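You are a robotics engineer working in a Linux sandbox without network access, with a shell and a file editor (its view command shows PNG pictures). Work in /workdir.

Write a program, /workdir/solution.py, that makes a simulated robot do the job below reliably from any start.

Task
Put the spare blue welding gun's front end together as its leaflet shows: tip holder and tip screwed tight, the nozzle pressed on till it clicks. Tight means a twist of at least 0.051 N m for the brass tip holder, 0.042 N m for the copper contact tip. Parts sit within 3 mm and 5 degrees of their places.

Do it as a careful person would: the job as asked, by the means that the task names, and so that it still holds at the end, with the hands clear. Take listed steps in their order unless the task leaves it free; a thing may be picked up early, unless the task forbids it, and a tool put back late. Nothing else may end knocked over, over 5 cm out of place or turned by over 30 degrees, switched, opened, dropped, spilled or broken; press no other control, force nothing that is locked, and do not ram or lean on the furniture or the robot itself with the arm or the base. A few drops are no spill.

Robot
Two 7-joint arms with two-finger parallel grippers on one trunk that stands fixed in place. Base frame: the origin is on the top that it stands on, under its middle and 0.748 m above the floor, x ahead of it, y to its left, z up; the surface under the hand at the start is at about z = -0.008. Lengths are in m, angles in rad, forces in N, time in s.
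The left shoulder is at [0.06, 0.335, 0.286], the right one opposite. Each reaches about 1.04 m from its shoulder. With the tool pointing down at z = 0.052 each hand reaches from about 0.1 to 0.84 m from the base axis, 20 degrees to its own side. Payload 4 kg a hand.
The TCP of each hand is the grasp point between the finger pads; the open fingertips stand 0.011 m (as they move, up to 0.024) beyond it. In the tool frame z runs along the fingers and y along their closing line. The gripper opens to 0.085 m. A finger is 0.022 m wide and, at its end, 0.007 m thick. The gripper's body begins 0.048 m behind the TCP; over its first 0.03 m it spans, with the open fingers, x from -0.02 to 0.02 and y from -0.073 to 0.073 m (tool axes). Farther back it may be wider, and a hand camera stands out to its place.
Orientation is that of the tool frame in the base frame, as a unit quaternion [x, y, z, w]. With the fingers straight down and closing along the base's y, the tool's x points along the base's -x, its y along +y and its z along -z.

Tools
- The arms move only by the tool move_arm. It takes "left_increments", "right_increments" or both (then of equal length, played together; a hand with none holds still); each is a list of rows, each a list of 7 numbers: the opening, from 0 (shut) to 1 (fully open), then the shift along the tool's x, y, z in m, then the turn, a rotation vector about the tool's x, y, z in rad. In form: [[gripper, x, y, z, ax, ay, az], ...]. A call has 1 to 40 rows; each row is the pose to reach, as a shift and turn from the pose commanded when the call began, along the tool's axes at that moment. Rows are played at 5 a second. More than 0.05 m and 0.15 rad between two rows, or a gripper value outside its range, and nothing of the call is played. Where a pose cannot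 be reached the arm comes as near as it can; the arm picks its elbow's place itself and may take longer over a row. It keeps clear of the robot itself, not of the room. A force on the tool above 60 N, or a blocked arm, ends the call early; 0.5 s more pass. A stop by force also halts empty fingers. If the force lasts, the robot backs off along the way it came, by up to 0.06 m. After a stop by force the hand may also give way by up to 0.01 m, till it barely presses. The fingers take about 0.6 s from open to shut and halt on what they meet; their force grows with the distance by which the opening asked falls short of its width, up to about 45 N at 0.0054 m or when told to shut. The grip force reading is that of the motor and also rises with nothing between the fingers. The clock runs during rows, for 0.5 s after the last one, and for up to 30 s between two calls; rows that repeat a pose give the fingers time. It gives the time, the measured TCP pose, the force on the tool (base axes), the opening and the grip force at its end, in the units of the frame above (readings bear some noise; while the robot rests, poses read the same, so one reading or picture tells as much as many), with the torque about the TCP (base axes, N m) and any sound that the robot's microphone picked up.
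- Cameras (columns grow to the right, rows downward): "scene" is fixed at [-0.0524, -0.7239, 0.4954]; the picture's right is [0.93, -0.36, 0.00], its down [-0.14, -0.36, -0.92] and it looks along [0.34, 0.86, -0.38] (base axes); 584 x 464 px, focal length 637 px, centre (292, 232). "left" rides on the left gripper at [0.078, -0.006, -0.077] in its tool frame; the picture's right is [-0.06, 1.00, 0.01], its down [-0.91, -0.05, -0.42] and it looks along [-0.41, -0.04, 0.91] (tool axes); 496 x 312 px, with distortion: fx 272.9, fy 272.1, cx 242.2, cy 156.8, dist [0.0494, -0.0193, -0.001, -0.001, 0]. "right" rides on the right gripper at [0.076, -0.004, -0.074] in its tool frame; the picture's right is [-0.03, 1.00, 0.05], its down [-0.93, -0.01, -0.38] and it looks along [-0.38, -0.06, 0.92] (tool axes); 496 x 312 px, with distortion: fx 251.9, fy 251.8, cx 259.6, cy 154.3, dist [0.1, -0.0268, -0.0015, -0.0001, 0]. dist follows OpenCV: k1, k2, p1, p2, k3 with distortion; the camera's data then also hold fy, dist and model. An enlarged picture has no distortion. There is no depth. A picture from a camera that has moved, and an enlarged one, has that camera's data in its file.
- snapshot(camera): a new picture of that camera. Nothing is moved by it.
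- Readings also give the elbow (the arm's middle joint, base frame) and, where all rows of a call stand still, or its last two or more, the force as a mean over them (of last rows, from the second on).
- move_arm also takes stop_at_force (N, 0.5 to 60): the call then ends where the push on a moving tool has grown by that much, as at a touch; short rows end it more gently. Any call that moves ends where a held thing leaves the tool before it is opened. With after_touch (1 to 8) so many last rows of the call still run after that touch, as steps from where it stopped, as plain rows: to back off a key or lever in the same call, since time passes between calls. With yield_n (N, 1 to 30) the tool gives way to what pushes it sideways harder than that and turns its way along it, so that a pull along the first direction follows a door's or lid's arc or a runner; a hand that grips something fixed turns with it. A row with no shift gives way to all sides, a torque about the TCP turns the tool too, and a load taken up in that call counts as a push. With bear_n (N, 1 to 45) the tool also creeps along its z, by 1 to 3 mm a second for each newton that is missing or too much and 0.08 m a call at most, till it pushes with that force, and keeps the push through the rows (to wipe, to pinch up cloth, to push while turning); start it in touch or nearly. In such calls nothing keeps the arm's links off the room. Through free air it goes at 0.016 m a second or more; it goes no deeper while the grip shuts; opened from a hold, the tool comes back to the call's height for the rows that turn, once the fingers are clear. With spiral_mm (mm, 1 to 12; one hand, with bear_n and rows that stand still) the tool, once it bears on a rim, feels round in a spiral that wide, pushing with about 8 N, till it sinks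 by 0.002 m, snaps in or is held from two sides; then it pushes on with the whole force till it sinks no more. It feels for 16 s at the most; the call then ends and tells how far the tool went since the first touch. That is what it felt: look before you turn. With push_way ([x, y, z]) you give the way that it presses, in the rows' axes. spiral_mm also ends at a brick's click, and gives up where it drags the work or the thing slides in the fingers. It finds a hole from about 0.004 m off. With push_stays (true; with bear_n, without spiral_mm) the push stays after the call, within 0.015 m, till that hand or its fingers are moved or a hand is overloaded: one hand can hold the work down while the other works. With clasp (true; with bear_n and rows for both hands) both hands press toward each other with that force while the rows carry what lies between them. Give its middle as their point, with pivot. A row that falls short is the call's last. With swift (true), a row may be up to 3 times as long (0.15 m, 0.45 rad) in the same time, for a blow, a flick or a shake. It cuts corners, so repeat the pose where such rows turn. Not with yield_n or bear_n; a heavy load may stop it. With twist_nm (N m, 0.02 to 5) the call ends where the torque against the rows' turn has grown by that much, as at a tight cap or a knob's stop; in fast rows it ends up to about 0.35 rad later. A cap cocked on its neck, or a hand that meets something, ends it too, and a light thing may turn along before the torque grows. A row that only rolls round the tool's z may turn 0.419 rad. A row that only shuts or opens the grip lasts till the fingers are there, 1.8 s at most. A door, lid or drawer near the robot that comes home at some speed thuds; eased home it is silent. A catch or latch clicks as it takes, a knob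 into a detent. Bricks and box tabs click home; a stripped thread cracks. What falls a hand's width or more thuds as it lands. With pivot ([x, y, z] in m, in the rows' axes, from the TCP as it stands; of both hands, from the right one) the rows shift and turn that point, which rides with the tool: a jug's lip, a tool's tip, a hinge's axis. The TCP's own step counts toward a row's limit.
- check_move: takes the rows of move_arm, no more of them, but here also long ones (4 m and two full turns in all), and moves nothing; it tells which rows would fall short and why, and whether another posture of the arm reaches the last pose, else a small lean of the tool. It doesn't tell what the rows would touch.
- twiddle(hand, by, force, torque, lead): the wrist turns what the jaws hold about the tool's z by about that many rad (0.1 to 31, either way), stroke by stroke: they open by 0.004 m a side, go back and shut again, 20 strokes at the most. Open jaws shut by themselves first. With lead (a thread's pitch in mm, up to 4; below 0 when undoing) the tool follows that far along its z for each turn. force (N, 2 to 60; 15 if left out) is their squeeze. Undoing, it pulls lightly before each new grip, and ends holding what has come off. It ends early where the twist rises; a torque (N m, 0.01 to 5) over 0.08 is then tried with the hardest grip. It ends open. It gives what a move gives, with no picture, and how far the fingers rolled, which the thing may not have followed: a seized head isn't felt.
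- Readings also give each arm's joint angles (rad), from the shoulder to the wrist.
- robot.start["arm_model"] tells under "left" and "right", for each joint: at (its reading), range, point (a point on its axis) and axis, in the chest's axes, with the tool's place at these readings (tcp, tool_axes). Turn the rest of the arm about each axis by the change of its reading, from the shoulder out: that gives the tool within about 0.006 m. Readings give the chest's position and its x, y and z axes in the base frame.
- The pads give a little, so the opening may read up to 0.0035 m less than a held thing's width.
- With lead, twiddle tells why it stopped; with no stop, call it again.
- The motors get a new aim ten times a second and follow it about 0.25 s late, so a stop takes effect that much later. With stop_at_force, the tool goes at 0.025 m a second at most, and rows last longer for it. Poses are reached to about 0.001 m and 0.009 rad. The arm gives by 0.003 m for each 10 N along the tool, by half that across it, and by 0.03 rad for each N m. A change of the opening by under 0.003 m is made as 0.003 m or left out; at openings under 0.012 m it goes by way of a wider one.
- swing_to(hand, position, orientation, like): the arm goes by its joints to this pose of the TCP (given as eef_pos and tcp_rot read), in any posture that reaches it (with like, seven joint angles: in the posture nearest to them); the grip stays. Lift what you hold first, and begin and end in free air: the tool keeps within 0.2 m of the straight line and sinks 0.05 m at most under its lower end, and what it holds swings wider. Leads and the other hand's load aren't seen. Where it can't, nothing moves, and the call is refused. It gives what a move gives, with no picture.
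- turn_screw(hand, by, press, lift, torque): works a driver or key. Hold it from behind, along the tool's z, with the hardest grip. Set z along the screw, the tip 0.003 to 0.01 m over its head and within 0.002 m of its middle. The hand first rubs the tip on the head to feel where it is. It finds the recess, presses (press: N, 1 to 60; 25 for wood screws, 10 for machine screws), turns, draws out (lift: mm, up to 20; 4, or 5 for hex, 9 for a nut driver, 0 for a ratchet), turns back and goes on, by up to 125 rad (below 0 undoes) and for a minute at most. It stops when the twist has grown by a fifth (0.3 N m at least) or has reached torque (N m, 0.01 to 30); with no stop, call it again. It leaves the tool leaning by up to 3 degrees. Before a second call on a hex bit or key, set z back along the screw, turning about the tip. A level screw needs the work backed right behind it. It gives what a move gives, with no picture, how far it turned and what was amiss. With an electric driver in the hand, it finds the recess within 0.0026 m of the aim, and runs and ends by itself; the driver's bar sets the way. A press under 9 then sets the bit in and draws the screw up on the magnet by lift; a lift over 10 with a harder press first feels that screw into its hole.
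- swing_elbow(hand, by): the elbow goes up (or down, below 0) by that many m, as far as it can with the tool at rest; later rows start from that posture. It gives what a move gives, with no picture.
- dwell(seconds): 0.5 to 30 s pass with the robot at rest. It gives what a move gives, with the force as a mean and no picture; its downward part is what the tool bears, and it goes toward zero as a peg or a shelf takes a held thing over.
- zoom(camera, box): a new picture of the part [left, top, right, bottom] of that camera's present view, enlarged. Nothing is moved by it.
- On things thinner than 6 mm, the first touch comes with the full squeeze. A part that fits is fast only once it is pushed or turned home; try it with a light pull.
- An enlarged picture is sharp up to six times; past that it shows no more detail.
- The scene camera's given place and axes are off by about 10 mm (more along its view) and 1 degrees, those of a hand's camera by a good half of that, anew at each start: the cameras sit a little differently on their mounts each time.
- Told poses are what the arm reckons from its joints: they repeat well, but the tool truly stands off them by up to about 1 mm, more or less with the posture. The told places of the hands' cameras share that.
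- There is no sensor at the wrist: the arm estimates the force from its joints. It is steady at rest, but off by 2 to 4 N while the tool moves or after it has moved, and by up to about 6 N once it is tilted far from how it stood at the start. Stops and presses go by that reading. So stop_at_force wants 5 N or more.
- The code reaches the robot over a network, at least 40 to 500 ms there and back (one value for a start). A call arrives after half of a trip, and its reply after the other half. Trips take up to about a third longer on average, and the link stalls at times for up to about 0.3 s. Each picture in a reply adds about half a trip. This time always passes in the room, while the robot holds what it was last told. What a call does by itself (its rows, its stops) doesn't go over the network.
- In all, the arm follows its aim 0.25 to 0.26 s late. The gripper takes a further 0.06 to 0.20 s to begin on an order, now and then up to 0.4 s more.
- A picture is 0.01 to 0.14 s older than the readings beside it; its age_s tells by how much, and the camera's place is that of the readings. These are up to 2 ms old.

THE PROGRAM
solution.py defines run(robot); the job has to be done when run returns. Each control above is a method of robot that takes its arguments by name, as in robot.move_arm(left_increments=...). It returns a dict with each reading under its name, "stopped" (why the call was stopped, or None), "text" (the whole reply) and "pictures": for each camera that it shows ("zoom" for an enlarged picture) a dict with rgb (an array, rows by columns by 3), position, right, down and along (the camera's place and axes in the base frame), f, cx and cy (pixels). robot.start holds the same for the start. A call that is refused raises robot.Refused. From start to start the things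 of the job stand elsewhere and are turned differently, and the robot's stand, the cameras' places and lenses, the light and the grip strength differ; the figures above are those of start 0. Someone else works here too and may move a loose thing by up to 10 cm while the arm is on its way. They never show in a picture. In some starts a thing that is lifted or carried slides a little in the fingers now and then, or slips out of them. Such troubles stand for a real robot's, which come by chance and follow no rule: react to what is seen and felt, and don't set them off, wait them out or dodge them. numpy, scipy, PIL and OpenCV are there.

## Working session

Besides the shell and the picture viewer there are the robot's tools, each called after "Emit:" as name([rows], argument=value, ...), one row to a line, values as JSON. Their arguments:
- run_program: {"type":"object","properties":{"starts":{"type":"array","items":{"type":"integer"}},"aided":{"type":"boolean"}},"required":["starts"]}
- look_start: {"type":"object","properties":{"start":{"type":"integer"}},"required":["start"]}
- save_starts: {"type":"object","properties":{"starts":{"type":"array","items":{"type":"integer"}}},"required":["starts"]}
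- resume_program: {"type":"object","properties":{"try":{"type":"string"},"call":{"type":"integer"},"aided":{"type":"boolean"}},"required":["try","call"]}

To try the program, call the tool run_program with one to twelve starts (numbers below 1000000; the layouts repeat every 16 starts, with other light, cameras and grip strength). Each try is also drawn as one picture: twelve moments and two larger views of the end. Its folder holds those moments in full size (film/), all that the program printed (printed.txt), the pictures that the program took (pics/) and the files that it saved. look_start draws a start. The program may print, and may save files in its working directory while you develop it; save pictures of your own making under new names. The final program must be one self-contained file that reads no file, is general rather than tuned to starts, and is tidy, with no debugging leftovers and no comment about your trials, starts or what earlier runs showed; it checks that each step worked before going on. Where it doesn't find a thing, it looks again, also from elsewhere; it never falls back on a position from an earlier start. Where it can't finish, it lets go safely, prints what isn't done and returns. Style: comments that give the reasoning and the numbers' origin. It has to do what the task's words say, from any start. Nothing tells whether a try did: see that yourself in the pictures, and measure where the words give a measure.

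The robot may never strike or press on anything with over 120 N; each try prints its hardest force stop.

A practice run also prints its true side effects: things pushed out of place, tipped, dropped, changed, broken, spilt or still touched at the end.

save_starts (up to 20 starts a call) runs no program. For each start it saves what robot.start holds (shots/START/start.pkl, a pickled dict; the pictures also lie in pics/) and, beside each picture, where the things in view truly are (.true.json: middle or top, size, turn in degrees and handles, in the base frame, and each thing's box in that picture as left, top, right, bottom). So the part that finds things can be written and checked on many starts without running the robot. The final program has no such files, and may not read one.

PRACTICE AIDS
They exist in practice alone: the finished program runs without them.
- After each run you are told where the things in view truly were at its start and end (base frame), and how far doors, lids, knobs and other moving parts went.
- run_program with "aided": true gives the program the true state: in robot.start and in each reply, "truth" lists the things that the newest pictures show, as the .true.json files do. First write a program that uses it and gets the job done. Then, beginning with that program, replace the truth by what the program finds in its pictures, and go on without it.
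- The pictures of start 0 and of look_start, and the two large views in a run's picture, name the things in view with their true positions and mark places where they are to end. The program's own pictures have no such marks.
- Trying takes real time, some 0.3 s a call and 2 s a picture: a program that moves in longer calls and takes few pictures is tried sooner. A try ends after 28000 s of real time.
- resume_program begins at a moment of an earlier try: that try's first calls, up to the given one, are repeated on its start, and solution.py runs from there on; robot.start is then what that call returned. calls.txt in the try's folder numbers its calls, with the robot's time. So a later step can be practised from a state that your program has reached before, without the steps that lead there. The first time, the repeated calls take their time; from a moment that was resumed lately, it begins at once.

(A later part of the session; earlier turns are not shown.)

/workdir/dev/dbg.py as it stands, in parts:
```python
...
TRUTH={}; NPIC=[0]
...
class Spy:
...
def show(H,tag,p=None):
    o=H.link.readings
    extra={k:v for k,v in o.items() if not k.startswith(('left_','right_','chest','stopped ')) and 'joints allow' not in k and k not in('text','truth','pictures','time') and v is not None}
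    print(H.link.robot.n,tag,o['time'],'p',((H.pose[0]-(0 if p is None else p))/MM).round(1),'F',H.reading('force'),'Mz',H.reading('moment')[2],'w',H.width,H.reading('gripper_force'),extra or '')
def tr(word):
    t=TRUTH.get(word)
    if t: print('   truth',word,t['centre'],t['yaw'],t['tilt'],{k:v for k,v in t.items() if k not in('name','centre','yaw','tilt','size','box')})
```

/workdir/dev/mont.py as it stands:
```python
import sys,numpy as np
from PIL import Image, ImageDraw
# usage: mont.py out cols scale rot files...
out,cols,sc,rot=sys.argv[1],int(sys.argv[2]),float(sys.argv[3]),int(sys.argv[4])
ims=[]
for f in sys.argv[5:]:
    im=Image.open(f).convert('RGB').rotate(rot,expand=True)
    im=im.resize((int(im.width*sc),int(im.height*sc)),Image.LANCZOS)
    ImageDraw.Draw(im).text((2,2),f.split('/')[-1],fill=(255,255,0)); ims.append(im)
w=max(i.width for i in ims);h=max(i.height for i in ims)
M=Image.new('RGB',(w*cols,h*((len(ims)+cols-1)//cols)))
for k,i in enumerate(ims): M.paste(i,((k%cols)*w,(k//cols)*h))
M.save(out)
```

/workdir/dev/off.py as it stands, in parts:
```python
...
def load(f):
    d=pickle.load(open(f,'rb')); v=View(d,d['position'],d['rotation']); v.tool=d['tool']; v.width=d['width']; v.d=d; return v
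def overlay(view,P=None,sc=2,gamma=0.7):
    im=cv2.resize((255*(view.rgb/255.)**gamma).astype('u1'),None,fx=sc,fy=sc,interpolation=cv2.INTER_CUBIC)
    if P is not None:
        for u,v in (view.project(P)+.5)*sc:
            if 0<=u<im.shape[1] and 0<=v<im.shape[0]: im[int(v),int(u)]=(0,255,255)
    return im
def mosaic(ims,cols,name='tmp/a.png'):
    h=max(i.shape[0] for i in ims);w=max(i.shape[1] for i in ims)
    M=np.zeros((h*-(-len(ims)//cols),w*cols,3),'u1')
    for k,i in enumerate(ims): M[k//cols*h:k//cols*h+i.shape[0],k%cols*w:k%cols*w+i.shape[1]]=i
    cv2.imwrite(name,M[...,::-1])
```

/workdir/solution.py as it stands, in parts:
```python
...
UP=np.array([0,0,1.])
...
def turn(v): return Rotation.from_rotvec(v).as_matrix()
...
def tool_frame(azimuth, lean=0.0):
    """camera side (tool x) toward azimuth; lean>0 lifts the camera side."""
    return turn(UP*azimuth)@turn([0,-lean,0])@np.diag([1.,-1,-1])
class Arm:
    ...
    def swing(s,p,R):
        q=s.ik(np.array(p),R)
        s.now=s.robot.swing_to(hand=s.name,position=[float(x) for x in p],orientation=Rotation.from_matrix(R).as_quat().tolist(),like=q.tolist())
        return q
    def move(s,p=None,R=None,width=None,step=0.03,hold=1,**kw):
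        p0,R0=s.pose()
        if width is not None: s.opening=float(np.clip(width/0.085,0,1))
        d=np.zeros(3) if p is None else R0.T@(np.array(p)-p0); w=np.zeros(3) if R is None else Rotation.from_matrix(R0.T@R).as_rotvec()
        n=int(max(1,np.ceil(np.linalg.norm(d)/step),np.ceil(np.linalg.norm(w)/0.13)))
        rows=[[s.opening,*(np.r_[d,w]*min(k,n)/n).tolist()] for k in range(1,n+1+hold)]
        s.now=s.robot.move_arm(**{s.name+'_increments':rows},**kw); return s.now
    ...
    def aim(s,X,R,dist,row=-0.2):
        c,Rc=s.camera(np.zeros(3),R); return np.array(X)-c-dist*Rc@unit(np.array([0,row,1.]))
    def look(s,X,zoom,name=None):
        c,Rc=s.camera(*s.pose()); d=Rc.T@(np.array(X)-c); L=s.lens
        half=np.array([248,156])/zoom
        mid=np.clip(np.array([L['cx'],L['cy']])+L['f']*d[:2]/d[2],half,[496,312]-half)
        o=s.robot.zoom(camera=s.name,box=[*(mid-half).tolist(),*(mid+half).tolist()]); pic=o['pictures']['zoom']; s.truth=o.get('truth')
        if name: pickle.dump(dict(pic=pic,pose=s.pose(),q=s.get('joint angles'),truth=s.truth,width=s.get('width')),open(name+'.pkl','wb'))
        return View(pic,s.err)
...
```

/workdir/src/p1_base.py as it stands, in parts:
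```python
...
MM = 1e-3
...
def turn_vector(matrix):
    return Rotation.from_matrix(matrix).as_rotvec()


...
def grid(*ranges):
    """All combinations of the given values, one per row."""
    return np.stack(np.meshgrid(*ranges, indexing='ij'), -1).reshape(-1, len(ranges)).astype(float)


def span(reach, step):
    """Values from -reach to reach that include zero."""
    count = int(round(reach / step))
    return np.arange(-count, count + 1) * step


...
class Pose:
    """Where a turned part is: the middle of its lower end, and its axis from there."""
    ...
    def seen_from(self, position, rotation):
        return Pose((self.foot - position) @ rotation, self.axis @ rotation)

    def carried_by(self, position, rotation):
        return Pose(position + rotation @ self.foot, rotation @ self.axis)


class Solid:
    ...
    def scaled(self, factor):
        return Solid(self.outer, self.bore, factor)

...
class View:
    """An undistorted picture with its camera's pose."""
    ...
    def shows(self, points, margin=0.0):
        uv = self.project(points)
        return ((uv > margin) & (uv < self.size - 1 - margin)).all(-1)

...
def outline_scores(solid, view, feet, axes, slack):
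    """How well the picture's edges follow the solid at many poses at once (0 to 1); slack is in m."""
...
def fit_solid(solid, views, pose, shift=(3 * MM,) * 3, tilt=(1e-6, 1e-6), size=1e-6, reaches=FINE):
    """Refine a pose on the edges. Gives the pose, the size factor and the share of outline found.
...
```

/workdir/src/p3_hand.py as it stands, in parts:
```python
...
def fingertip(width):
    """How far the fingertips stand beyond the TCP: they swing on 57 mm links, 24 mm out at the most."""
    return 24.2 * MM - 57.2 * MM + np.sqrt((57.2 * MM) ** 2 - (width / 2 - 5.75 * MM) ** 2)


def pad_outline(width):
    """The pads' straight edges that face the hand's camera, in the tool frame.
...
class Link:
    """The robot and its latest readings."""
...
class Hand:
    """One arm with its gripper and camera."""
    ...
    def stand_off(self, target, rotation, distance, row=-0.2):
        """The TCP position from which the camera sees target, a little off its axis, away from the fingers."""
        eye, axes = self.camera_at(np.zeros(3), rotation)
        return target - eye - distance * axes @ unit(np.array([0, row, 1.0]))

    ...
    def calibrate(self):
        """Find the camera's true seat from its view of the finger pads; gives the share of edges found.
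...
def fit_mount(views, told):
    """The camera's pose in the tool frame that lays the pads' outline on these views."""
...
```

```bash
cd /workdir && cat src/p1_base.py src/p2_kit.py
```

```text
"""Assemble the front end of the spare welding gun."""
import re
from dataclasses import dataclass, replace
from functools import cached_property
from itertools import product

import cv2
import numpy as np
from scipy import ndimage
from scipy.spatial.transform import Rotation

MM = 1e-3
UP = np.array([0.0, 0.0, 1.0])


class Trouble(Exception):
    """A step did not work out; the text says what was seen or felt."""


# ---------------------------------------------------------------- geometry

def unit(v):
    return v / np.maximum(np.linalg.norm(v, axis=-1, keepdims=True), 1e-12)


def turn(vector):
    return Rotation.from_rotvec(vector).as_matrix()


def turn_vector(matrix):
    return Rotation.from_matrix(matrix).as_rotvec()


def heading(angle):
    """Level unit vector(s) at this azimuth."""
    angle = np.asarray(angle, float)
    return np.stack([np.cos(angle), np.sin(angle), 0 * angle], -1)


def azimuth_of(v):
    return np.arctan2(v[1], v[0])


def angle_between(a, b):
    return np.arccos(np.clip(unit(a) @ unit(b), -1, 1))


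def frame_round(axis):
    """Some right-handed frame whose z is the axis."""
    x = unit(np.cross([0, 1.0, 0] if abs(axis[2]) > 0.9 else UP, axis))
    return np.c_[x, np.cross(axis, x), axis]


def tool_frame(azimuth, lean=0.0):
    """Fingers down, the camera's side toward azimuth; lean > 0 lifts that side."""
    return turn(UP * azimuth) @ turn([0, -lean, 0]) @ np.diag([1.0, -1.0, -1.0])


def grid(*ranges):
    """All combinations of the given values, one per row."""
    return np.stack(np.meshgrid(*ranges, indexing='ij'), -1).reshape(-1, len(ranges)).astype(float)


def span(reach, step):
    """Values from -reach to reach that include zero."""
    count = int(round(reach / step))
    return np.arange(-count, count + 1) * step


def sample(image, uv):
    """Bilinear look-up at any array of pixel places; zero outside the image."""
    flat = np.nan_to_num(np.asarray(uv, np.float32).reshape(-1, 2), nan=-9.0)
    rows = np.vstack([flat, np.zeros((-len(flat) % 1024 or 1024, 2), np.float32)])
    values = cv2.remap(image, rows.reshape(-1, 1024, 2), None, cv2.INTER_LINEAR)
    return values.reshape(-1, *image.shape[2:])[:len(flat)].reshape(*np.shape(uv)[:-1], *image.shape[2:])


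@dataclass(frozen=True)
class Pose:
    """Where a turned part is: the middle of its lower end, and its axis from there."""
    foot: np.ndarray
    axis: np.ndarray

    def at(self, height):
        return self.foot + self.axis * height

    def seen_from(self, position, rotation):
        return Pose((self.foot - position) @ rotation, self.axis @ rotation)

    def carried_by(self, position, rotation):
        return Pose(position + rotation @ self.foot, rotation @ self.axis)


class Solid:
    """A turned body, given by (radius, height) corners of its outside and of its bore."""

    def __init__(self, outer, bore=(), scale=MM):
        self.outer = np.array(outer, float) * scale
        self.bore = np.array(bore, float).reshape(-1, 2) * scale
        self.radius = self.outer[:, 0].max()
        self.height = self.outer[-1, 1]

    def scaled(self, factor):
        return Solid(self.outer, self.bore, factor)

    def radius_at(self, height):
        return np.interp(height, self.outer[:, 1], self.outer[:, 0], left=0, right=0)

    def _hides(self, points, eye):
        steps = np.r_[np.arange(0.3, 4, 0.3), np.arange(4, 60, 1.5)] * MM
        ray = points[:, None] + steps[None, :, None] * unit(eye - points)[:, None]
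        r, z, skin = np.hypot(ray[..., 0], ray[..., 1]), ray[..., 2], 0.03 * MM
        inside = (r < self.radius_at(z) - skin) & (z > self.outer[0, 1] + skin) & (z < self.height - skin)
        if len(self.bore):
            inside &= r > np.interp(z, self.bore[:, 1], self.bore[:, 0], left=0, right=0) + skin
        return inside.any(1)

    def outline(self, eye, step=0.6 * MM):
        """Points and tangents of the rims and flanks that an eye sees, all in the body's frame."""
        points, tangents = [], []
        for r, z in np.vstack([self.outer, self.bore]):
            out = heading(np.linspace(0, 2 * np.pi, int(2 * np.pi * r / step) + 1, endpoint=False))
            points.append(out * r + UP * z)
            tangents.append(np.cross(UP, out))
        for (r0, z0), (r1, z1) in zip(self.outer, self.outer[1:]):
            slope = (r1 - r0) / max(z1 - z0, 1e-9)
            graze = (r0 + slope * (eye[2] - z0)) / max(np.hypot(*eye[:2]), 1e-9)
            if z1 - z0 > 1.6 * MM and abs(graze) < 1:
                rise = np.arange(step / 2, z1 - z0, step)[:, None]
                for out in heading(azimuth_of(eye) + np.array([-1, 1]) * np.arccos(graze)):
                    points.append(out * (r0 + slope * rise) + UP * (z0 + rise))
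                    tangents.append(np.tile(out * slope + UP, (len(rise), 1)))
        points, tangents = np.vstack(points), np.vstack(tangents)
        shown = ~self._hides(points, eye)
        return points[shown], tangents[shown]

    def placed_outline(self, pose, eye):
        frame = frame_round(pose.axis)
        points, tangents = self.outline((eye - pose.foot) @ frame)
        return pose.foot + points @ frame.T, tangents @ frame.T

    @cached_property
    def templates(self):
        """64 outline points and tangents for eyes over +x, every 5 degrees from the axis."""
        table = []
        for angle in np.radians(np.arange(2.5, 180, 5)):
            eye = UP * self.height / 2 + 0.3 * np.array([np.sin(angle), 0, np.cos(angle)])
            points, tangents = self.outline(eye)
            picked = np.linspace(0, len(points) - 1, 64).astype(int)
            table.append((points[picked], tangents[picked]))
        return np.array(table, np.float32)


# ---------------------------------------------------------------- pictures

class View:
    """An undistorted picture with its camera's pose."""

    def __init__(self, picture, position, rotation):
        self.rgb = picture['rgb']
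        self.f, self.centre = picture['f'], np.array([picture['cx'], picture['cy']])
        self.size = np.array(self.rgb.shape[1::-1])
        self.position, self.rotation = position, rotation
        self._fields = {}

    @cached_property
    def slopes(self):
        """Gradients of brightness and two colour differences, in units of the picture's grain."""
        mix = np.array([[1 / 3, 1 / 3, 1 / 3], [1, -1, 0], [0.5, 0.5, -1]], np.float32)
        image = cv2.GaussianBlur(self.rgb.astype(np.float32) @ mix.T, (0, 0), 1.0)
        gx, gy = cv2.Sobel(image, -1, 1, 0) / 8, cv2.Sobel(image, -1, 0, 1) / 8
        fine = gx - cv2.GaussianBlur(gx, (0, 0), 3.0)
        grain = np.maximum(1.48 * np.median(np.abs(fine), axis=(0, 1)), [0.35, 0.2, 0.2]).astype(np.float32)
        return gx / grain, gy / grain

    def edge_field(self, blur):
        """Edge direction as a doubled angle; its length nears 1 on any edge well over the grain."""
        blur = max(0.5, round(2 * blur) / 2)
        if blur not in self._fields:
            gx, gy = self.slopes
            xx, yy, xy = (cv2.GaussianBlur((a * b).sum(2), (0, 0), 0.6) for a, b in ((gx, gx), (gy, gy), (gx, gy)))
            # Dividing by the strongest edge nearby keeps the ridge of a glaring edge as thin as any other.
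            level = cv2.dilate(xx + yy, np.ones((5, 5), np.uint8)) + 30
            field = cv2.GaussianBlur(np.dstack([xx - yy, 2 * xy]) / level[..., None], (0, 0), blur)
            self._fields[blur] = field * np.float32(np.hypot(1.1, blur) / 1.1)
        return self._fields[blur]

    def project(self, points):
        seen = (points - self.position) @ self.rotation
        return self.centre + self.f * seen[..., :2] / np.maximum(seen[..., 2:], 1e-3)

    def shows(self, points, margin=0.0):
        uv = self.project(points)
        return ((uv > margin) & (uv < self.size - 1 - margin)).all(-1)

    def rays(self, uv):
        uv = np.asarray(uv, float)
        return np.concatenate([(uv - self.centre) / self.f, np.ones_like(uv[..., :1])], -1) @ self.rotation.T

    def on_level(self, uv, z):
        """Where the rays of these pixels meet the level plane at z."""
        rays = self.rays(uv)
        return self.position + rays * ((z - self.position[2]) / np.minimum(rays[..., 2], -1e-3))[..., None]

    def pixels_per_metre(self, point):
        return self.f / max((point - self.position) @ self.rotation[:, 2], 0.02)

    def normals(self, points, tangents):
        along = unit(self.project(points + 1e-4 * tangents) - self.project(points))
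        return np.stack([-along[..., 1], along[..., 0]], -1)

    def agreement(self, uv, normals, blur):
        """For each pixel place: about 1 on an edge with that normal, 0 on none, -1 on one across it."""
        field = sample(self.edge_field(blur), uv)
        nx, ny = normals[..., 0], normals[..., 1]
        return np.clip(field[..., 0] * (nx * nx - ny * ny) + field[..., 1] * 2 * nx * ny, -1, 1)

    def nearest_edges(self, uv, normals, reach):
        """Distance along each normal to the likeliest edge within about reach pixels, and its weight."""
        steps = np.arange(-np.ceil(reach) - 1, np.ceil(reach) + 1.1, 0.5)
        places = uv[:, None] + steps[None, :, None] * normals[:, None]
        gx, gy = (sample(slope, places) for slope in self.slopes)
        nx, ny = normals[:, None, :1], normals[:, None, 1:]
        across = np.linalg.norm(gx * nx + gy * ny, axis=2)
        along = np.linalg.norm(gy * nx - gx * ny, axis=2)
        middle = across[:, 2:-2]
        peak = (middle >= across[:, 1:-3]) & (middle > across[:, 3:-1])
        peak &= (middle > 4) & (middle > 1.5 * along[:, 2:-2])
        merit = peak * np.sqrt(middle) * np.exp(-(steps[2:-2] / reach) ** 2)
        row, best = np.arange(len(uv)), merit.argmax(1) + 2
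        before, top, after = (across[row, best + k] for k in (-2, 0, 2))
        offset = steps[best] + np.clip(0.5 * (after - before) / np.maximum(2 * top - before - after, 1e-6), -0.5, 0.5)
        return offset, peak.any(1) * np.minimum(top / 15, 1)


def outline_scores(solid, view, feet, axes, slack):
    """How well the picture's edges follow the solid at many poses at once (0 to 1); slack is in m."""
    axes = np.broadcast_to(axes, feet.shape)
    toward = unit(view.position - feet - axes * solid.height / 2)
    side = unit(np.cross(axes, toward))
    frames = (np.stack([np.cross(side, axes), side, axes], 1) @ view.rotation).astype(np.float32)
    origins = ((feet - view.position) @ view.rotation).astype(np.float32)
    bins = np.minimum(np.degrees(np.arccos(np.clip((toward * axes).sum(1), -1, 1))) // 5, 35).astype(int)
    blur = slack * view.pixels_per_metre(feet.mean(0))
    scores = []
    for k in range(0, len(feet), 2000):
        batch = slice(k, k + 2000)
        points = solid.templates[bins[batch], 0] @ frames[batch] + origins[batch, None]
        tangents = solid.templates[bins[batch], 1] @ frames[batch]
        flat = points[..., :2] / np.maximum(points[..., 2:], 1e-3)
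        along = unit(tangents[..., :2] - flat * tangents[..., 2:])
        normals = np.stack([-along[..., 1], along[..., 0]], -1)
        scores.append(view.agreement(view.centre + view.f * flat, normals, blur).mean(1))
    return np.concatenate(scores)


def fit_edges(outline_of, views, spread, reaches):
    """Robust least squares of a model's outline on the pictures' edges.

    outline_of(x, view) gives the outline's points and tangents for parameters x, and a function that
    moves these points by a small change of x. x starts at zero and is held there as loosely as spread
    says. reaches (m) are the search widths of the rounds. Gives x and the share of the outline that
    lies on edges.
    """
    spread = np.array(spread, float)
    x = np.zeros(len(spread))
    for reach in reaches:
        stiffness, pull, supports = np.eye(len(x)), -x / spread, []
        for view in views:
            points, tangents, moved = outline_of(x, view)
            uv, normals = view.project(points), view.normals(points, tangents)
            pixels = max(reach * view.pixels_per_metre(points.mean(0)), 1.5)
            offset, weight = view.nearest_edges(uv, normals, pixels)
            supports.append(np.mean((weight > 0) & (np.abs(offset) < 0.6 * pixels)))
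            # Neighbouring points err alike, so ten of them count as one measurement good to a pixel.
            weight = 0.1 * weight / (1 + (3 * offset / pixels) ** 2) * 10 / pixels
            rates = np.array([((view.project(moved(step)) - uv) * normals).sum(1) * 1e3
                              for step in np.diag(spread) * 1e-3])
            stiffness += (rates * weight) @ rates.T
            pull += (rates * weight) @ offset
        x = x + np.linalg.solve(stiffness, pull) * spread
    return x, float(np.mean(supports))


FINE = np.array([1.0, 0.7, 0.5, 0.35, 0.25, 0.2, 0.2]) * MM


def fit_solid(solid, views, pose, shift=(3 * MM,) * 3, tilt=(1e-6, 1e-6), size=1e-6, reaches=FINE):
    """Refine a pose on the edges. Gives the pose, the size factor and the share of outline found.

    shift, tilt and size say how free each is; a lying part's first tilt is that about a level axis.
    """
    sideways = frame_round(pose.axis)[:, :2]

    def pose_of(x):
        axis = turn(sideways @ x[3:5]) @ pose.axis
        return Pose(pose.at(solid.height / 2) + x[:3] - axis * solid.height / 2 * (1 + x[5]), axis)

    def outline_of(x, view):
        points, tangents = solid.scaled(1 + x[5]).placed_outline(pose_of(x), view.position)
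        arms = points - pose.at(solid.height / 2) - x[:3]
        return points, tangents, lambda d: points + d[:3] + np.cross(sideways @ d[3:5], arms) + d[5] * arms

    x, support = fit_edges(outline_of, views, [*shift, *tilt, size], reaches)
    return pose_of(x), 1 + x[5], support


# ---------------------------------------------------------------- the kit
NECK = Solid([(12.45, -4), (12.45, 0), (5.92, 0), (5.92, 38.5), (4.45, 40), (3.9, 40), (3.9, 47.6), (3, 48.5)])


def ring(outer, bore, height):
    return Solid([(outer - 0.4, 0), (outer, 0.4), (outer, height - 0.4), (outer - 0.4, height)],
                 [(bore + 0.8, 0), (bore, 0.8), (bore, height - 0.8), (bore + 0.8, height)])

SOL = dict(shield=ring(13.4, 6.4, 14), insulator=ring(9.5, 6.4, 12), spring=Solid([(8.85, 0), (8.85, 13.5)], [(6.8, 0), (6.8, 13.5)]),
           holder=Solid([(9.1, 0), (9.5, 0.4), (9.5, 4), (6.3, 4), (6.3, 27), (5.3, 28)], [(4, 0), (4, 9), (3, 10), (3, 28)]),
           diffuser=ring(9.5, 6.8, 20), tip=Solid([(2.2, 0), (3, 0.8), (3, 7), (5, 7), (5, 25.8), (2.8, 31)]),
           nozzle=Solid([(12.5, 0), (12.5, 58.3), (9.3, 81)], [(10, 0), (10, 58), (7.3, 81)]))
```

```bash
cd /workdir && cat src/p3_hand.py dev/dbg.py dev/off.py; cat tmp/t.py
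```

```text
# ---------------------------------------------------------------- the hands
FULL_OPENING = 85 * MM


def fingertip(width):
    """How far the fingertips stand beyond the TCP: they swing on 57 mm links, 24 mm out at the most."""
    return 24.2 * MM - 57.2 * MM + np.sqrt((57.2 * MM) ** 2 - (width / 2 - 5.75 * MM) ** 2)


def pad_outline(width):
    """The pads' straight edges that face the hand's camera, in the tool frame.

    The corners (mm from the inner face and from the fingertip) were measured in enlarged pictures:
    the grey flank's four sides, then the rubber's end and its far side.
    """
    edges = [((11, 1.53, -37.54), (11, 1.58, -3.24), 24), ((11, 6.59, -37.54), (11, 6.64, -3.24), 24),
             ((11, 1.58, -3.24), (11, 6.64, -3.24), 12), ((11, 1.53, -37.54), (11, 6.59, -37.54), 12),
             ((11, 0.02, 0), (-10.86, 0.02, 0), 16), ((-10.86, 0.02, -3.24), (-10.86, -0.03, -37.54), 24)]
    points = np.vstack([a + np.linspace(0.12, 0.88, n)[:, None] * np.subtract(b, a) for a, b, n in edges])
    points = points * MM + [0, width / 2, fingertip(width)]
    tangents = np.vstack([np.tile(unit(np.subtract(b, a)), (n, 1)) for a, b, n in edges])
    return np.vstack([points, points * [1, -1, 1]]), np.vstack([tangents, tangents * [1, -1, 1]])


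def told_camera(picture):
    left, _, right = np.linalg.svd(np.c_[picture['right'], picture['down'], picture['along']])
    return np.array(picture['position']), left @ right


class Link:
    """The robot and its latest readings."""

    def __init__(self, robot):
        self.robot, self.readings = robot, robot.start

    def call(self, control, **arguments):
        self.readings = getattr(self.robot, control)(**arguments)
        return self.readings


class Hand:
    """One arm with its gripper and camera."""

    def __init__(self, link, name):
        self.link, self.name = link, name
        start = link.robot.start
        model, chest = start['arm_model'][name], np.array(start['chest axes'])
        self.rest, self.limits = np.array(model['at']), np.array(model['range'])
        self.joint_points = start['chest position'] + np.array(model['point']) @ chest
        self.joint_axes = unit(np.array(model['axis']) @ chest)
        self.rest_pose = (start['chest position'] + np.array(model['tcp']) @ chest,
                          (np.array(model['tool_axes']) @ chest).T)
        self.shoulder = self.joint_points[1]
        self.opening = FULL_OPENING
        self.aim = self.pose
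        self.lens = start['pictures'].get(name) or link.robot.snapshot(camera=name)['pictures'][name]
        position, rotation = self.pose
        eye, axes = told_camera(self.lens)
        self.told_mount = self.mount = ((eye - position) @ rotation, rotation.T @ axes)

    def reading(self, key):
        return np.array(self.link.readings[f'{self.name}_{key}'], float)

    @property
    def pose(self):
        return self.reading('eef_pos'), Rotation.from_quat(self.reading('tcp_rot')).as_matrix()

    @property
    def width(self):
        return float(self.reading('width'))

    # -- kinematics

    def forward(self, joints):
        """The TCP's pose at these joint angles, and each joint's point and axis."""
        rotation, shift, points, axes = np.eye(3), np.zeros(3), [], []
        turns = turn(self.joint_axes * (joints - self.rest)[:, None])
        for point, axis, joint_turn in zip(self.joint_points, self.joint_axes, turns):
            points.append(rotation @ point + shift)
            axes.append(rotation @ axis)
            shift = shift + rotation @ (point - joint_turn @ point)
            rotation = rotation @ joint_turn
        return rotation @ self.rest_pose[0] + shift, rotation @ self.rest_pose[1], np.array(points), np.array(axes)

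    def posture(self, position, rotation, margin=0.08):
        """Joint angles for a pose with the elbow straight up, or None where a joint nears its limit.

        Always taking this posture keeps the elbow off the bench, and makes the arm's own error,
        which changes with the posture, the same when it looks at a place and when it works there.
        """
        wrist = position - 0.31 * rotation[:, 2] - self.shoulder
        joints = np.array([azimuth_of(wrist) * self.joint_axes[0, 2], 0.4, 0, 1.7, 0, 1.0, 0])
        _, now, _, axes = self.forward(joints)
        joints[6] = np.arctan2(np.cross(now[:, 0], rotation[:, 0]) @ axes[6], now[:, 0] @ rotation[:, 0])
        for _ in range(30):
            place, now, points, axes = self.forward(joints)
            error = np.r_[position - place, 0.3 * turn_vector(rotation @ now.T)]
            if np.abs(error).max() < 0.2 * MM:
                joints = (joints + np.pi) % (2 * np.pi) - np.pi
                inside = (joints > self.limits[:, 0] + margin) & (joints < self.limits[:, 1] - margin)
                return joints if inside.all() else None
            rates = np.r_[np.cross(axes, place - points).T, 0.3 * axes.T]
            rates[:, 2] = 0
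            step = rates.T @ np.linalg.solve(rates @ rates.T + 1e-4 * np.eye(6), error)
            joints = joints + step / max(1, 2 * np.abs(step).max())
        return None

    # -- motion

    def rows_to(self, position, rotation, step, hold):
        here, axes = self.aim
        change = np.r_[(position - here) @ axes, turn_vector(axes.T @ rotation)]
        count = int(max(1, np.ceil(np.linalg.norm(change[:3]) / step), np.ceil(np.linalg.norm(change[3:]) / 0.13)))
        grip = float(np.clip(self.opening / FULL_OPENING, 0, 1))
        return [[grip, *(change * min(k / count, 1)).tolist()] for k in range(1, min(count, 40 - hold) + hold + 1)]

    def move(self, position=None, rotation=None, opening=None, step=30 * MM, hold=1, **options):
        """Go in a straight line. Rows count from the commanded pose, so that is what is kept track of."""
        position = self.aim[0] if position is None else np.array(position, float)
        rotation = self.aim[1] if rotation is None else rotation
        if opening is not None:
            self.opening = opening
        step = max(step, np.linalg.norm(position - self.aim[0]) / (39 - hold))
        rows = self.rows_to(position, rotation, step, hold)
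        reply = self.link.call('move_arm', **{f'{self.name}_increments': rows}, **options)
        strayed = np.linalg.norm(self.pose[0] - position) > 5 * MM
        self.aim = self.pose if reply['stopped'] or strayed or 'bear_n' in options else (position, rotation)
        return reply

    def swing(self, position, rotation):
        joints = self.posture(position, rotation, margin=0.0)
        reply = self.link.call('swing_to', hand=self.name, position=[float(v) for v in position], like=joints.tolist(),
                               orientation=Rotation.from_matrix(rotation).as_quat().tolist())
        self.aim = self.pose if reply['stopped'] else (np.array(position, float), rotation)
        return reply

    # -- camera

    def camera_at(self, position, rotation):
        return position + rotation @ self.mount[0], rotation @ self.mount[1]

    def stand_off(self, target, rotation, distance, row=-0.2):
        """The TCP position from which the camera sees target, a little off its axis, away from the fingers."""
        eye, axes = self.camera_at(np.zeros(3), rotation)
        return target - eye - distance * axes @ unit(np.array([0, row, 1.0]))

    def look(self, target, reach):
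        """A picture that shows at least reach (m) all round target, as far as the lens allows."""
        eye, axes = self.camera_at(*self.pose)
        seen, size = (target - eye) @ axes, np.array(self.lens['rgb'].shape[1::-1], float)
        half = size / 2 * np.clip(2 * reach * self.lens['f'] / seen[2] / size[1], 1 / 6, 1)
        middle = np.array([self.lens['cx'], self.lens['cy']]) + self.lens['f'] * seen[:2] / seen[2]
        middle = np.clip(middle, half, size - half)
        box = [*(middle - half).tolist(), *(middle + half).tolist()]
        picture = self.link.robot.zoom(camera=self.name, box=box)['pictures']['zoom']
        eye, axes = told_camera(picture)
        rotation = axes @ self.told_mount[1].T
        view = View(picture, *self.camera_at(eye - rotation @ self.told_mount[0], rotation))
        view.tool, view.width = (eye - rotation @ self.told_mount[0], rotation), self.width
        return view

    def calibrate(self):
        """Find the camera's true seat from its view of the finger pads; gives the share of edges found.

        The told seat is off by a centimetre or two, but the parts have under a millimetre of play.
        """
        views = []
        for width, reach in ((20 * MM, 30 * MM), (50 * MM, 34 * MM), (FULL_OPENING, 50 * MM)):
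            self.move(opening=width, hold=4)
            views.append(self.look(self.pose[0] + self.pose[1] @ [0.005, 0, 0.005], reach))
        self.mount, support = fit_mount(views, self.told_mount)
        return support


def fit_mount(views, told):
    """The camera's pose in the tool frame that lays the pads' outline on these views."""
    eye, axes = told
    for shifts, blur in ((grid(span(24, 1.5), span(24, 1.5), span(48, 3)), 2.5),
                         (grid(span(3, 0.5), span(3, 0.5), span(6, 1)), 1.0)):
        eyes, total = eye + shifts * MM @ axes.T, 0
        for view in views:
            view.position, view.rotation = eye, axes
            points, tangents = (a[::4] for a in pad_outline(view.width))
            uv = view.project(points + (eye - eyes)[:, None])
            total = total + view.agreement(uv, view.normals(points, tangents), blur).mean(1)
        eye = eyes[total.argmax()]
    for view in views:
        view.position = eye

    def outline_of(x, view):
        points, tangents = (a @ turn(x[3:]).T for a in pad_outline(view.width))
        return points + x[:3], tangents, lambda d: points + x[:3] + d[:3] + np.cross(d[3:], points)

    x, support = fit_edges(outline_of, views, [5 * MM] * 3 + [0.03] * 3, FINE)
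    return ((eye - x[:3]) @ turn(x[3:]), turn(x[3:]).T @ axes), support


# ---- dev only
import pickle, sys
np.set_printoptions(suppress=True,linewidth=170,precision=4)
TRUTH={}; NPIC=[0]
_look=Hand.look
def _look2(self,target,reach):
    v=_look(self,target,reach); NPIC[0]+=1; v.n=NPIC[0]
    pickle.dump(dict(rgb=v.rgb,f=v.f,cx=v.centre[0],cy=v.centre[1],position=v.position,rotation=v.rotation,tool=v.tool,width=v.width,hand=self.name,told=self.told_mount,target=target,truth=dict(TRUTH),who=sys._getframe(1).f_code.co_name),open(f'v{v.n:03d}.pkl','wb'))
    return v
Hand.look=_look2
class Spy:
    def __init__(s,r): s.r=r; s.start=r.start; s.Refused=r.Refused; s.n=0; s.note(r.start); s.log=open('log.txt','w')
    def note(s,o):
        for t in o.get('truth') or []: TRUTH[t['name'].split()[-1]]=t
    def __getattr__(s,k):
        def f(**kw):
            s.n+=1
            o=getattr(s.r,k)(**kw); s.note(o)
            h=kw.get('hand') or kw.get('camera') or ('left' if 'left_increments' in kw else 'right')
            who='<'.join(sys._getframe(i).f_code.co_name for i in range(2,5) if i<len(__import__('inspect').stack(0)))
            x={a:b for a,b in kw.items() if a not in('left_increments','right_increments','hand','camera','like','orientation','position','box')}
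            if 'time' in o: print(s.n,o['time'],k,h,who,x or '',o[h+'_eef_pos'],'F',o[h+'_force'],'w',o[h+'_width'],o[h+'_gripper_force'],(o['stopped'] or '')[:110],o.get('heard') or '',file=s.log,flush=True)
            else: print(s.n,k,h,who,'v%d'%(NPIC[0]+1) if k=='zoom' else o['text'][:150],file=s.log,flush=True)
            return o
        return f
def show(H,tag,p=None):
    o=H.link.readings
    extra={k:v for k,v in o.items() if not k.startswith(('left_','right_','chest','stopped ')) and 'joints allow' not in k and k not in('text','truth','pictures','time') and v is not None}
    print(H.link.robot.n,tag,o['time'],'p',((H.pose[0]-(0 if p is None else p))/MM).round(1),'F',H.reading('force'),'Mz',H.reading('moment')[2],'w',H.width,H.reading('gripper_force'),extra or '')
def tr(word):
    t=TRUTH.get(word)
    if t: print('   truth',word,t['centre'],t['yaw'],t['tilt'],{k:v for k,v in t.items() if k not in('name','centre','yaw','tilt','size','box')})
import glob,pickle
for f in sorted(glob.glob('/workdir/src/p*.py')): exec(compile(open(f).read(),f,'exec'))
np.set_printoptions(suppress=True,linewidth=170,precision=4)
def load(f):
    d=pickle.load(open(f,'rb')); v=View(d,d['position'],d['rotation']); v.tool=d['tool']; v.width=d['width']; v.d=d; return v
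def overlay(view,P=None,sc=2,gamma=0.7):
    im=cv2.resize((255*(view.rgb/255.)**gamma).astype('u1'),None,fx=sc,fy=sc,interpolation=cv2.INTER_CUBIC)
    if P is not None:
        for u,v in (view.project(P)+.5)*sc:
            if 0<=u<im.shape[1] and 0<=v<im.shape[0]: im[int(v),int(u)]=(0,255,255)
    return im
def mosaic(ims,cols,name='tmp/a.png'):
    h=max(i.shape[0] for i in ims);w=max(i.shape[1] for i in ims)
    M=np.zeros((h*-(-len(ims)//cols),w*cols,3),'u1')
    for k,i in enumerate(ims): M[k//cols*h:k//cols*h+i.shape[0],k%cols*w:k%cols*w+i.shape[1]]=i
    cv2.imwrite(name,M[...,::-1])
exec(open('dev/off.py').read())
import time
E=pickle.load(open('tmp/errs.pkl','rb'))
for (s,h),e in E.items():
    V=[]
    for w in(85,50,20):
        d=pickle.load(open(f'runs/010_start{s}/pad_{h}_{w}.pkl','rb')); v=View(d['pic'],None,None); v.width=float(d['width']); V.append(v)
    t=time.time(); (p,R),sup=fit_mount(V,d['cam'])
    print(s,h,(np.r_[(p-d['cam'][0])@d['cam'][1],turn_vector(d['cam'][1].T@R)]-e).round(5)*1e3,round(sup,2),round(time.time()-t,1))
```

```bash
cd /workdir && cat > tmp/t2.py <<'E'
exec(open('dev/off.py').read())
ims=[]
for (s,h) in [(6,'left'),(11,'left')]:
    V=[]
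    for w in(85,50,20):
        d=pickle.load(open(f'runs/010_start{s}/pad_{h}_{w}.pkl','rb')); v=View(d['pic'],None,None); v.width=float(d['width']); V.append(v)
    (p,R),sup=fit_mount(V,d['cam'])
    for v in V:
        v.position,v.rotation=p,R
        print(v.width, v.f)
        ims.append(overlay(v,pad_outline(v.width)[0],sc=1))
mosaic(ims,3)
E
python3 tmp/t2.py
```

```text
0.085 403.3
0.0503 503.0
0.0203 551.6
0.0853 444.3
0.0504 554.5
0.0204 609.3
```

View /workdir/tmp/a.png

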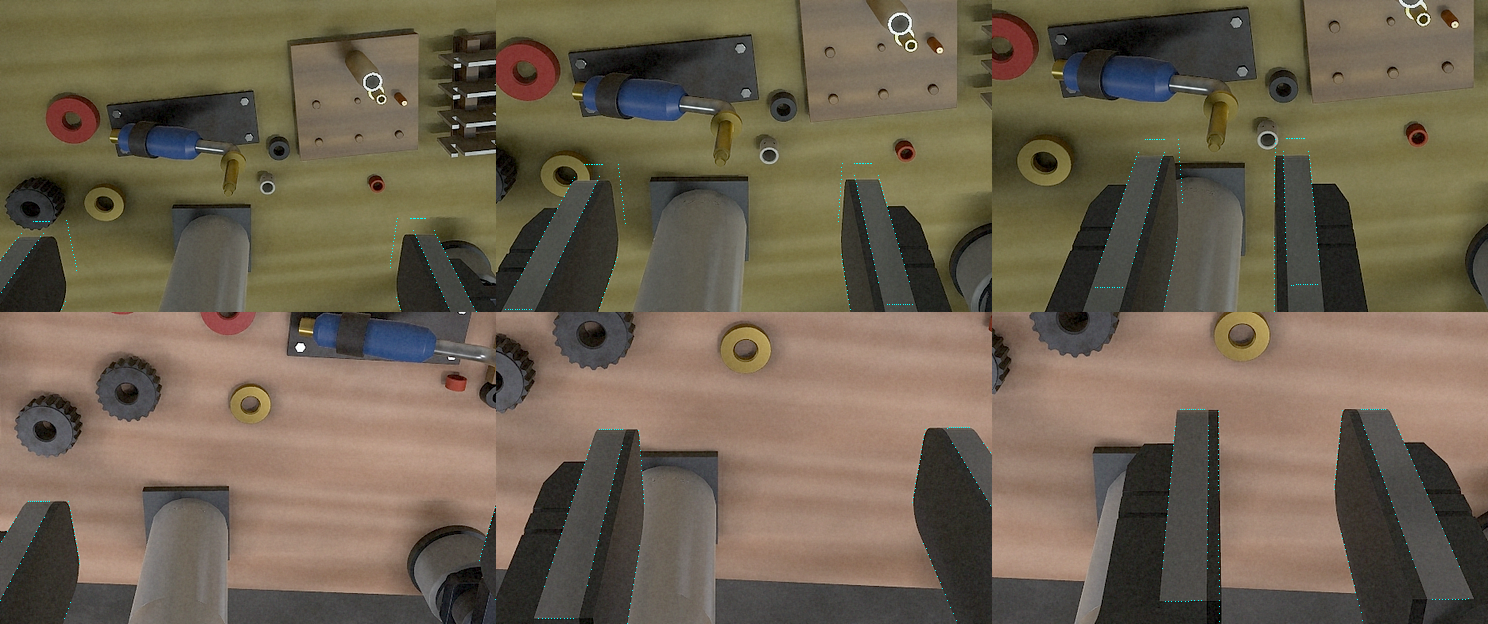

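```bash
cd /workdir && python3 - <<'E'
s=open('src/p3_hand.py').read()
s=s.replace("""    for shifts, blur in ((grid(span(24, 1.5), span(24, 1.5), span(48, 3)), 2.5),
                         (grid(span(3, 0.5), span(3, 0.5), span(6, 1)), 1.0)):
        eyes, total = eye + shifts * MM @ axes.T, 0""","""    for shifts, blur in ((grid(span(30, 1.5), span(24, 1), span(48, 2)), 2.5),
                         (grid(span(5, 0.5), span(1, 0.25), span(10, 0.5)), 1.0)):
        eyes, total = eye + shifts * MM, 0""")
open('src/p3_hand.py','w').write(s)
s=open('src/p1_base.py').read()
s=s.replace("""            supports.append(np.mean((weight > 0) & (np.abs(offset) < 0.6 * pixels)))""","""            shown = max(view.shows(points, 2).sum(), len(points) / 2)
            supports.append(np.sum((weight > 0) & (np.abs(offset) < 0.6 * pixels)) / shown)""")
open('src/p1_base.py','w').write(s)
E
python3 tmp/t.py; cat dev/e6.py; cat runs/010_start6/printed.txt | head -30; ls runs
```

```text
0 left [ 0.02  0.02 -0.    0.16 -0.11  0.14] 0.94 1.3
0 right [ 0.02  0.    0.    0.02 -0.18  0.07] 0.99 1.0
1 left [-0.    0.04 -0.01  0.48  0.02 -0.08] 0.97 1.0
1 right [-0.03  0.06 -0.01  0.53  0.19 -0.16] 0.96 0.9
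3 left [ 0.01 -0.   -0.01 -0.02 -0.03 -0.03] 0.96 1.0
3 right [-0.01  0.02 -0.01  0.22  0.08  0.06] 0.97 0.9
4 left [ 0.01  0.03  0.    0.31 -0.07 -0.02] 0.97 1.1
4 right [ 0.02 -0.02  0.01 -0.23 -0.17  0.03] 0.95 0.9
6 left [-0.   -0.04  0.05 -0.46  0.05  0.07] 0.93 1.0
6 right [ 0.02 -0.08 -0.02 -0.61 -0.2  -0.  ] 0.96 0.9
7 left [-0.01  0.06 -0.02  0.65  0.11 -0.09] 0.94 0.9
7 right [-0.   -0.    0.   -0.05  0.06  0.09] 0.97 1.1
8 left [ 0.02  0.03 -0.    0.3  -0.15  0.1 ] 0.95 0.9
8 right [-0.02  0.03 -0.    0.32  0.11 -0.22] 0.98 1.0
11 left [ 0.02  0.03  0.    0.29 -0.19 -0.01] 0.81 0.9
11 right [-0.    0.03 -0.01  0.25  0.07  0.08] 0.92 1.0
def zz(A,box,name):
    o=A.robot.zoom(camera=A.name,box=[float(b) for b in box]); A.truth=o.get('truth')
    pickle.dump(dict(pic=o['pictures']['zoom'],pose=A.pose(),truth=A.truth,width=A.get('width'),cam=A.cam,hand=A.name),open(name+'.pkl','wb'))
def run(robot):
    L,A=Arm(robot,'left'),Arm(robot,'right'); T={}
    pickle.dump(robot.start,open('start.pkl','wb'))
    for H,y in((L,0.27),(A,-0.27)):
        H.now=L.now
        H.swing([0.36,y,0.38],tool_frame(0,0.08))
    for H in (L,A):
        H.now=A.now
        zz(H,[0,0,496,312],'over_'+H.name)
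        T.update({t['name']:t for t in H.truth})
        for w,z in((0.085,1.6),(0.05,2),(0.02,2.2)):
            H.move(width=w,hold=4); p,R=H.pose(); c,Rc=H.camera(p,R); d=Rc.T@(p+R@[0.005,0,0.008]-c); half=np.array([248,156])/z
            mid=np.clip(np.array([H.lens['cx'],H.lens['cy']])+H.lens['f']*d[:2]/d[2],half,[496,312]-half)
            zz(H,[*(mid-half),*(mid+half)],f'pad_{H.name}_{int(w*1000)}')
        H.move(width=0.085,hold=0)
    C=np.array(T['copper contact tip']['centre'])+[-0.03,0.08,-0.015]
    for H,O,sg in((L,A,1),(A,L,-1)):
        O.swing([0.3,-sg*0.6,0.4],tool_frame(-sg*0.8))
        for k,az in enumerate((1.0,2.1)):
            R=tool_frame(sg*az,-0.15); p=H.aim(C,R,0.48,row=-0.15)
            q=H.ik(p,R)
            if q is None or (np.abs(q)>H.range[:,1]-0.05).any(): print('no',H.name,k,p,q); continue
            try: H.swing(p,R)
            except robot.Refused as e: print(e); continue
            zz(H,[90,0,406,199],f'sur_{H.name}{k}a'); zz(H,[90,113,406,312],f'sur_{H.name}{k}b')
002_start1
003_start4
004_start4
006_start4
007_start4
008_start4
009_start4
010_start0
010_start1
010_start11
010_start3
010_start4
010_start6
010_start7
010_start8
```

```bash
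cd /workdir && python3 - <<'E'
import json,glob
for s in (2,6,9,10,12,14,15):
    T={}
    for f in glob.glob(f'shots/{s}/pics/*.true.json'):
        j=json.load(open(f))
        for t in (j if isinstance(j,list) else j['things']): T[t['name'].split()[-1]]=t
    print(s,{k:[round(v*1000) for v in T[k]['centre']] for k in('shield','insulator','spring','holder','diffuser','tip','nozzle','board') if k in T})
print(T['holder'],T['nozzle'],T['tip'])
E
python3 dev/mont.py tmp/a.png 3 1 0 shots/2/pics/000_left.png shots/9/pics/000_left.png shots/10/pics/000_left.png shots/2/pics/000_right.png shots/9/pics/000_right.png shots/10/pics/000_right.png
```

```text
2 {'shield': [417, -163, 7], 'insulator': [337, 17, 6], 'spring': [340, -189, 7], 'holder': [316, -123, 28], 'diffuser': [209, -182, 10], 'tip': [319, -154, 22], 'nozzle': [364, -101, 54]}
6 {'shield': [199, 246, -1], 'insulator': [148, 119, -2], 'spring': [395, 208, -1], 'holder': [278, 133, 20], 'diffuser': [152, 260, 2], 'tip': [272, 105, 14], 'nozzle': [315, 159, 46], 'board': [267, 154, 7]}
9 {'shield': [153, -120, 3], 'insulator': [399, -75, 2], 'spring': [262, -85, 16], 'holder': [279, -147, 23], 'diffuser': [398, -179, 5], 'tip': [267, -183, 18], 'nozzle': [325, -144, 49]}
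10 {'shield': [185, 161, 1], 'insulator': [309, 272, 0], 'spring': [181, 213, 1], 'holder': [285, 140, 21], 'diffuser': [297, 318, 4], 'tip': [294, 114, 16], 'nozzle': [323, 147, 45]}
12 {'shield': [409, -15, 7], 'insulator': [180, -109, 21], 'spring': [328, -97, 7], 'holder': [244, -57, 30], 'diffuser': [279, 12, 26], 'tip': [237, -95, 24], 'nozzle': [279, -66, 58]}
14 {'shield': [372, -76, 2], 'insulator': [130, -138, 1], 'spring': [352, 72, 1], 'holder': [239, -23, 22], 'diffuser': [161, 37, 4], 'tip': [255, -71, 17], 'nozzle': [305, -23, 48], 'board': [256, -22, 9]}
15 {'shield': [143, -150, 6], 'insulator': [376, -225, 5], 'spring': [351, -78, 6], 'holder': [269, -186, 28], 'diffuser': [130, -198, 9], 'tip': [264, -222, 22], 'nozzle': [321, -175, 56]}
{'name': 'brass tip holder', 'centre': [0.269, -0.186, 0.028], 'size': [0.02, 0.019, 0.029], 'yaw': -110.0, 'tilt': 0, 'foot_top_z': [0.014, 0.043]} {'name': 'gas nozzle', 'centre': [0.321, -0.175, 0.056], 'size': [0.026, 0.026, 0.085], 'yaw': 171.0, 'tilt': 0, 'foot_top_z': [0.014, 0.098], 'box': [91, -3, 126, 5]} {'name': 'copper contact tip', 'centre': [0.264, -0.222, 0.022], 'size': [0.01, 0.01, 0.033], 'yaw': -95.0, 'tilt': 0, 'foot_top_z': [0.006, 0.039]}
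```

View /workdir/tmp/a.png

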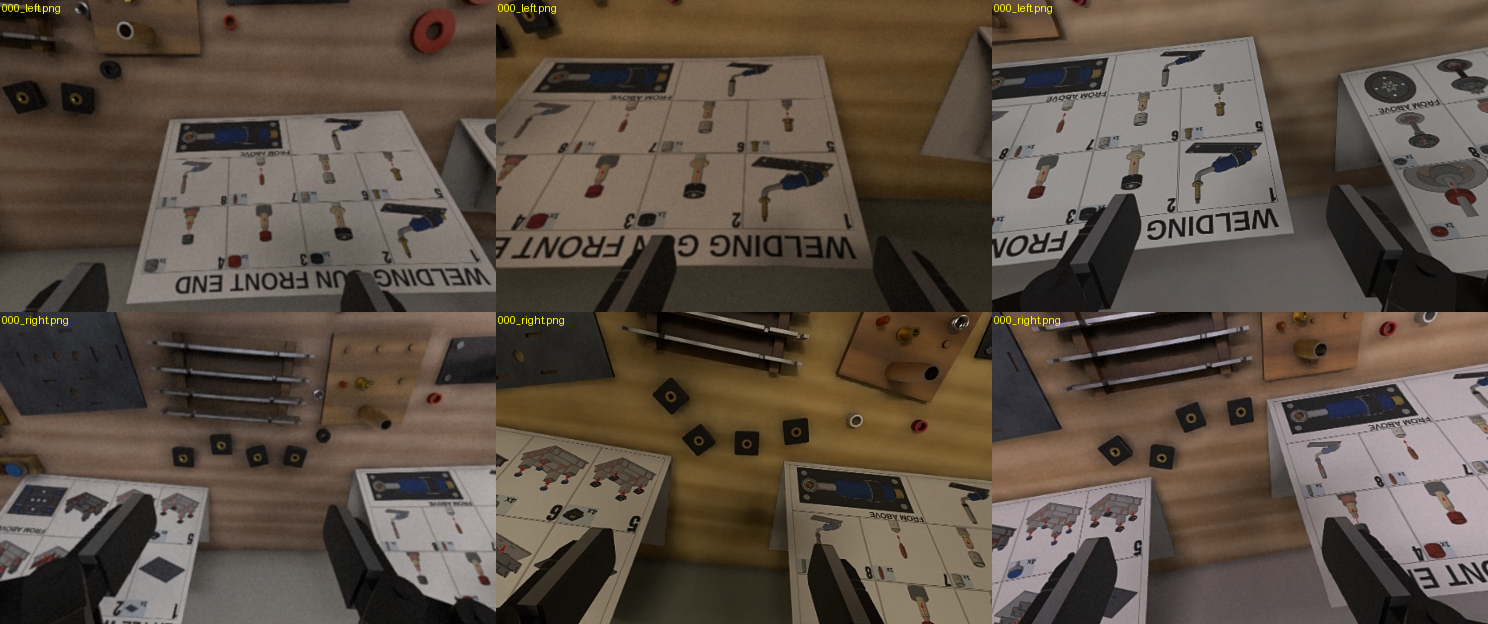

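```bash
cd /workdir && cat > dev/mk.sh <<'E'
#!/bin/bash
# mk.sh [script...] : build solution.py from src + dbg + scripts
cd /workdir; cat src/p*.py dev/dbg.py "$@" > solution.py; python3 -m py_compile solution.py
E
chmod +x dev/mk.sh
cat > dev/x0.py <<'E'

def setup(robot,mount=None):
    robot=Spy(robot); link=Link(robot)
    if 'pictures' not in robot.start or not robot.start['pictures']: robot.start['pictures']={}
    L,R=Hand(link,'left'),Hand(link,'right')
    if mount is not None: R.mount=(np.array(mount[:3]),turn(mount[3:]))
    return robot,L,R
def best(solid,views,feet,axis,slack):
    s=np.mean([outline_scores(solid,v,feet,axis,slack) for v in views],0); k=s.argmax(); return feet[k],s[k]
def hop(H,p,R,z=0.25):
    a=H.aim[0].copy()
    if a[2]<z-0.005: a[2]=z; H.move(a,hold=0)
    b=np.array([p[0],p[1],max(z,p[2])])
    H.move(b,R,step=40*MM,hold=0)
    if b[2]>p[2]+1e-4: H.move(p,R)
def locate(H,word,S,az,up=0.05):
    t=TRUTH[word]; foot=np.array([*t['centre'][:2],t['foot_top_z'][0]]); R=tool_frame(az)
    hop(H,foot+UP*(S.height+0.024+up),R); v=H.look(foot+UP*S.height/2,max(0.03,S.height*.5))
    t=TRUTH[word]; foot=np.array([*t['centre'][:2],t['foot_top_z'][0]])
    f,s=best(S,[v],foot+grid(span(4,.5),span(4,.5),[0])*MM,UP,0.4*MM)
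    p,k,sup=fit_solid(S,[v],Pose(f,UP),shift=(3*MM,3*MM,1e-6))
    print(word,'truth',foot,'fit',p.foot,s,sup); return p
def inhand(H,S,rel):
    p=rel.carried_by(*H.pose); v=H.look(p.at(S.height/2),max(0.022,S.height*.6)); return v
E
cat > dev/x1.py <<'E'
def run(robot):
    robot,L,H=setup(robot)
    L.swing(np.array([0.3,0.6,0.4]),tool_frame(0.8))
    H.swing(np.array([0.36,-0.2,0.38]),tool_frame(0,0.08))
    print('cal',H.calibrate(),np.r_[H.mount[0],turn_vector(H.mount[1])].round(6).tolist())
    g=np.array(TRUTH['tip']['centre'])+[-0.05,0.17,0]; g[2]=0.12
    V=[]
    for az in(0.4,1.8):
        R=tool_frame(az); H.swing(H.stand_off(g,R,0.3),R); V.append(H.look(g,0.09))
    f,s=best(NECK,V,g+grid(span(80,2),span(80,2),span(20,4))*MM,UP,1.2*MM); print(f,s)
    f,s=best(NECK,V,f+grid(span(3,.5),span(3,.5),span(6,1))*MM,UP,.4*MM); print(f,s)
    p,k,sup=fit_solid(NECK,V,Pose(f,UP),size=0.05); print(p,k,sup)
    V=[]
    for az in(2.2,1.1,0.0):
        R=tool_frame(az); H.swing(p.at(0.1),R); V.append(H.look(p.at(0.02),0.028))
    p,k,sup=fit_solid(NECK,V,p,size=0.05); print('neck',p.foot.round(5).tolist(),k,sup)
    print(fit_solid(NECK,V,p,size=0.05,tilt=(.02,.02)))
    for v in V: print(fit_solid(NECK.scaled(k),[v],p,shift=(3*MM,3*MM,1e-6)))
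    neck=p
    for word,seat,az in(('shield',0,1.1),('insulator',14,1.1),('spring',26,1.4)):
        S=SOL[word].scaled(k); H.opening=2*S.radius+12*MM
        p=locate(H,word,S,az); R=tool_frame(az)
        g=p.at(fingertip(2*S.radius)+3*MM)
        H.move(g+UP*0.02); H.move(g,step=5*MM,stop_at_force=8); show(H,'down',g)
        H.move(opening=2*S.radius-4*MM,hold=3); show(H,'grip',g); rel=p.seen_from(*H.pose)
        H.move(g+UP*0.05); inhand(H,S,rel); tr(word)
        q=neck.at(0.055)-R@rel.foot; hop(H,q,R); show(H,'over',q); H.look(neck.at(0.04),0.035); tr(word)
        q=neck.at(seat*k*MM+2*MM)-R@rel.foot; H.move(q,step=5*MM,stop_at_force=8); show(H,'in',q)
        H.move(opening=2*S.radius+10*MM,hold=3); H.move(neck.at(0.1)); H.look(neck.at(0.02),0.03); tr(word)
E
dev/mk.sh dev/x0.py dev/x1.py
```

```text
(no output)
```

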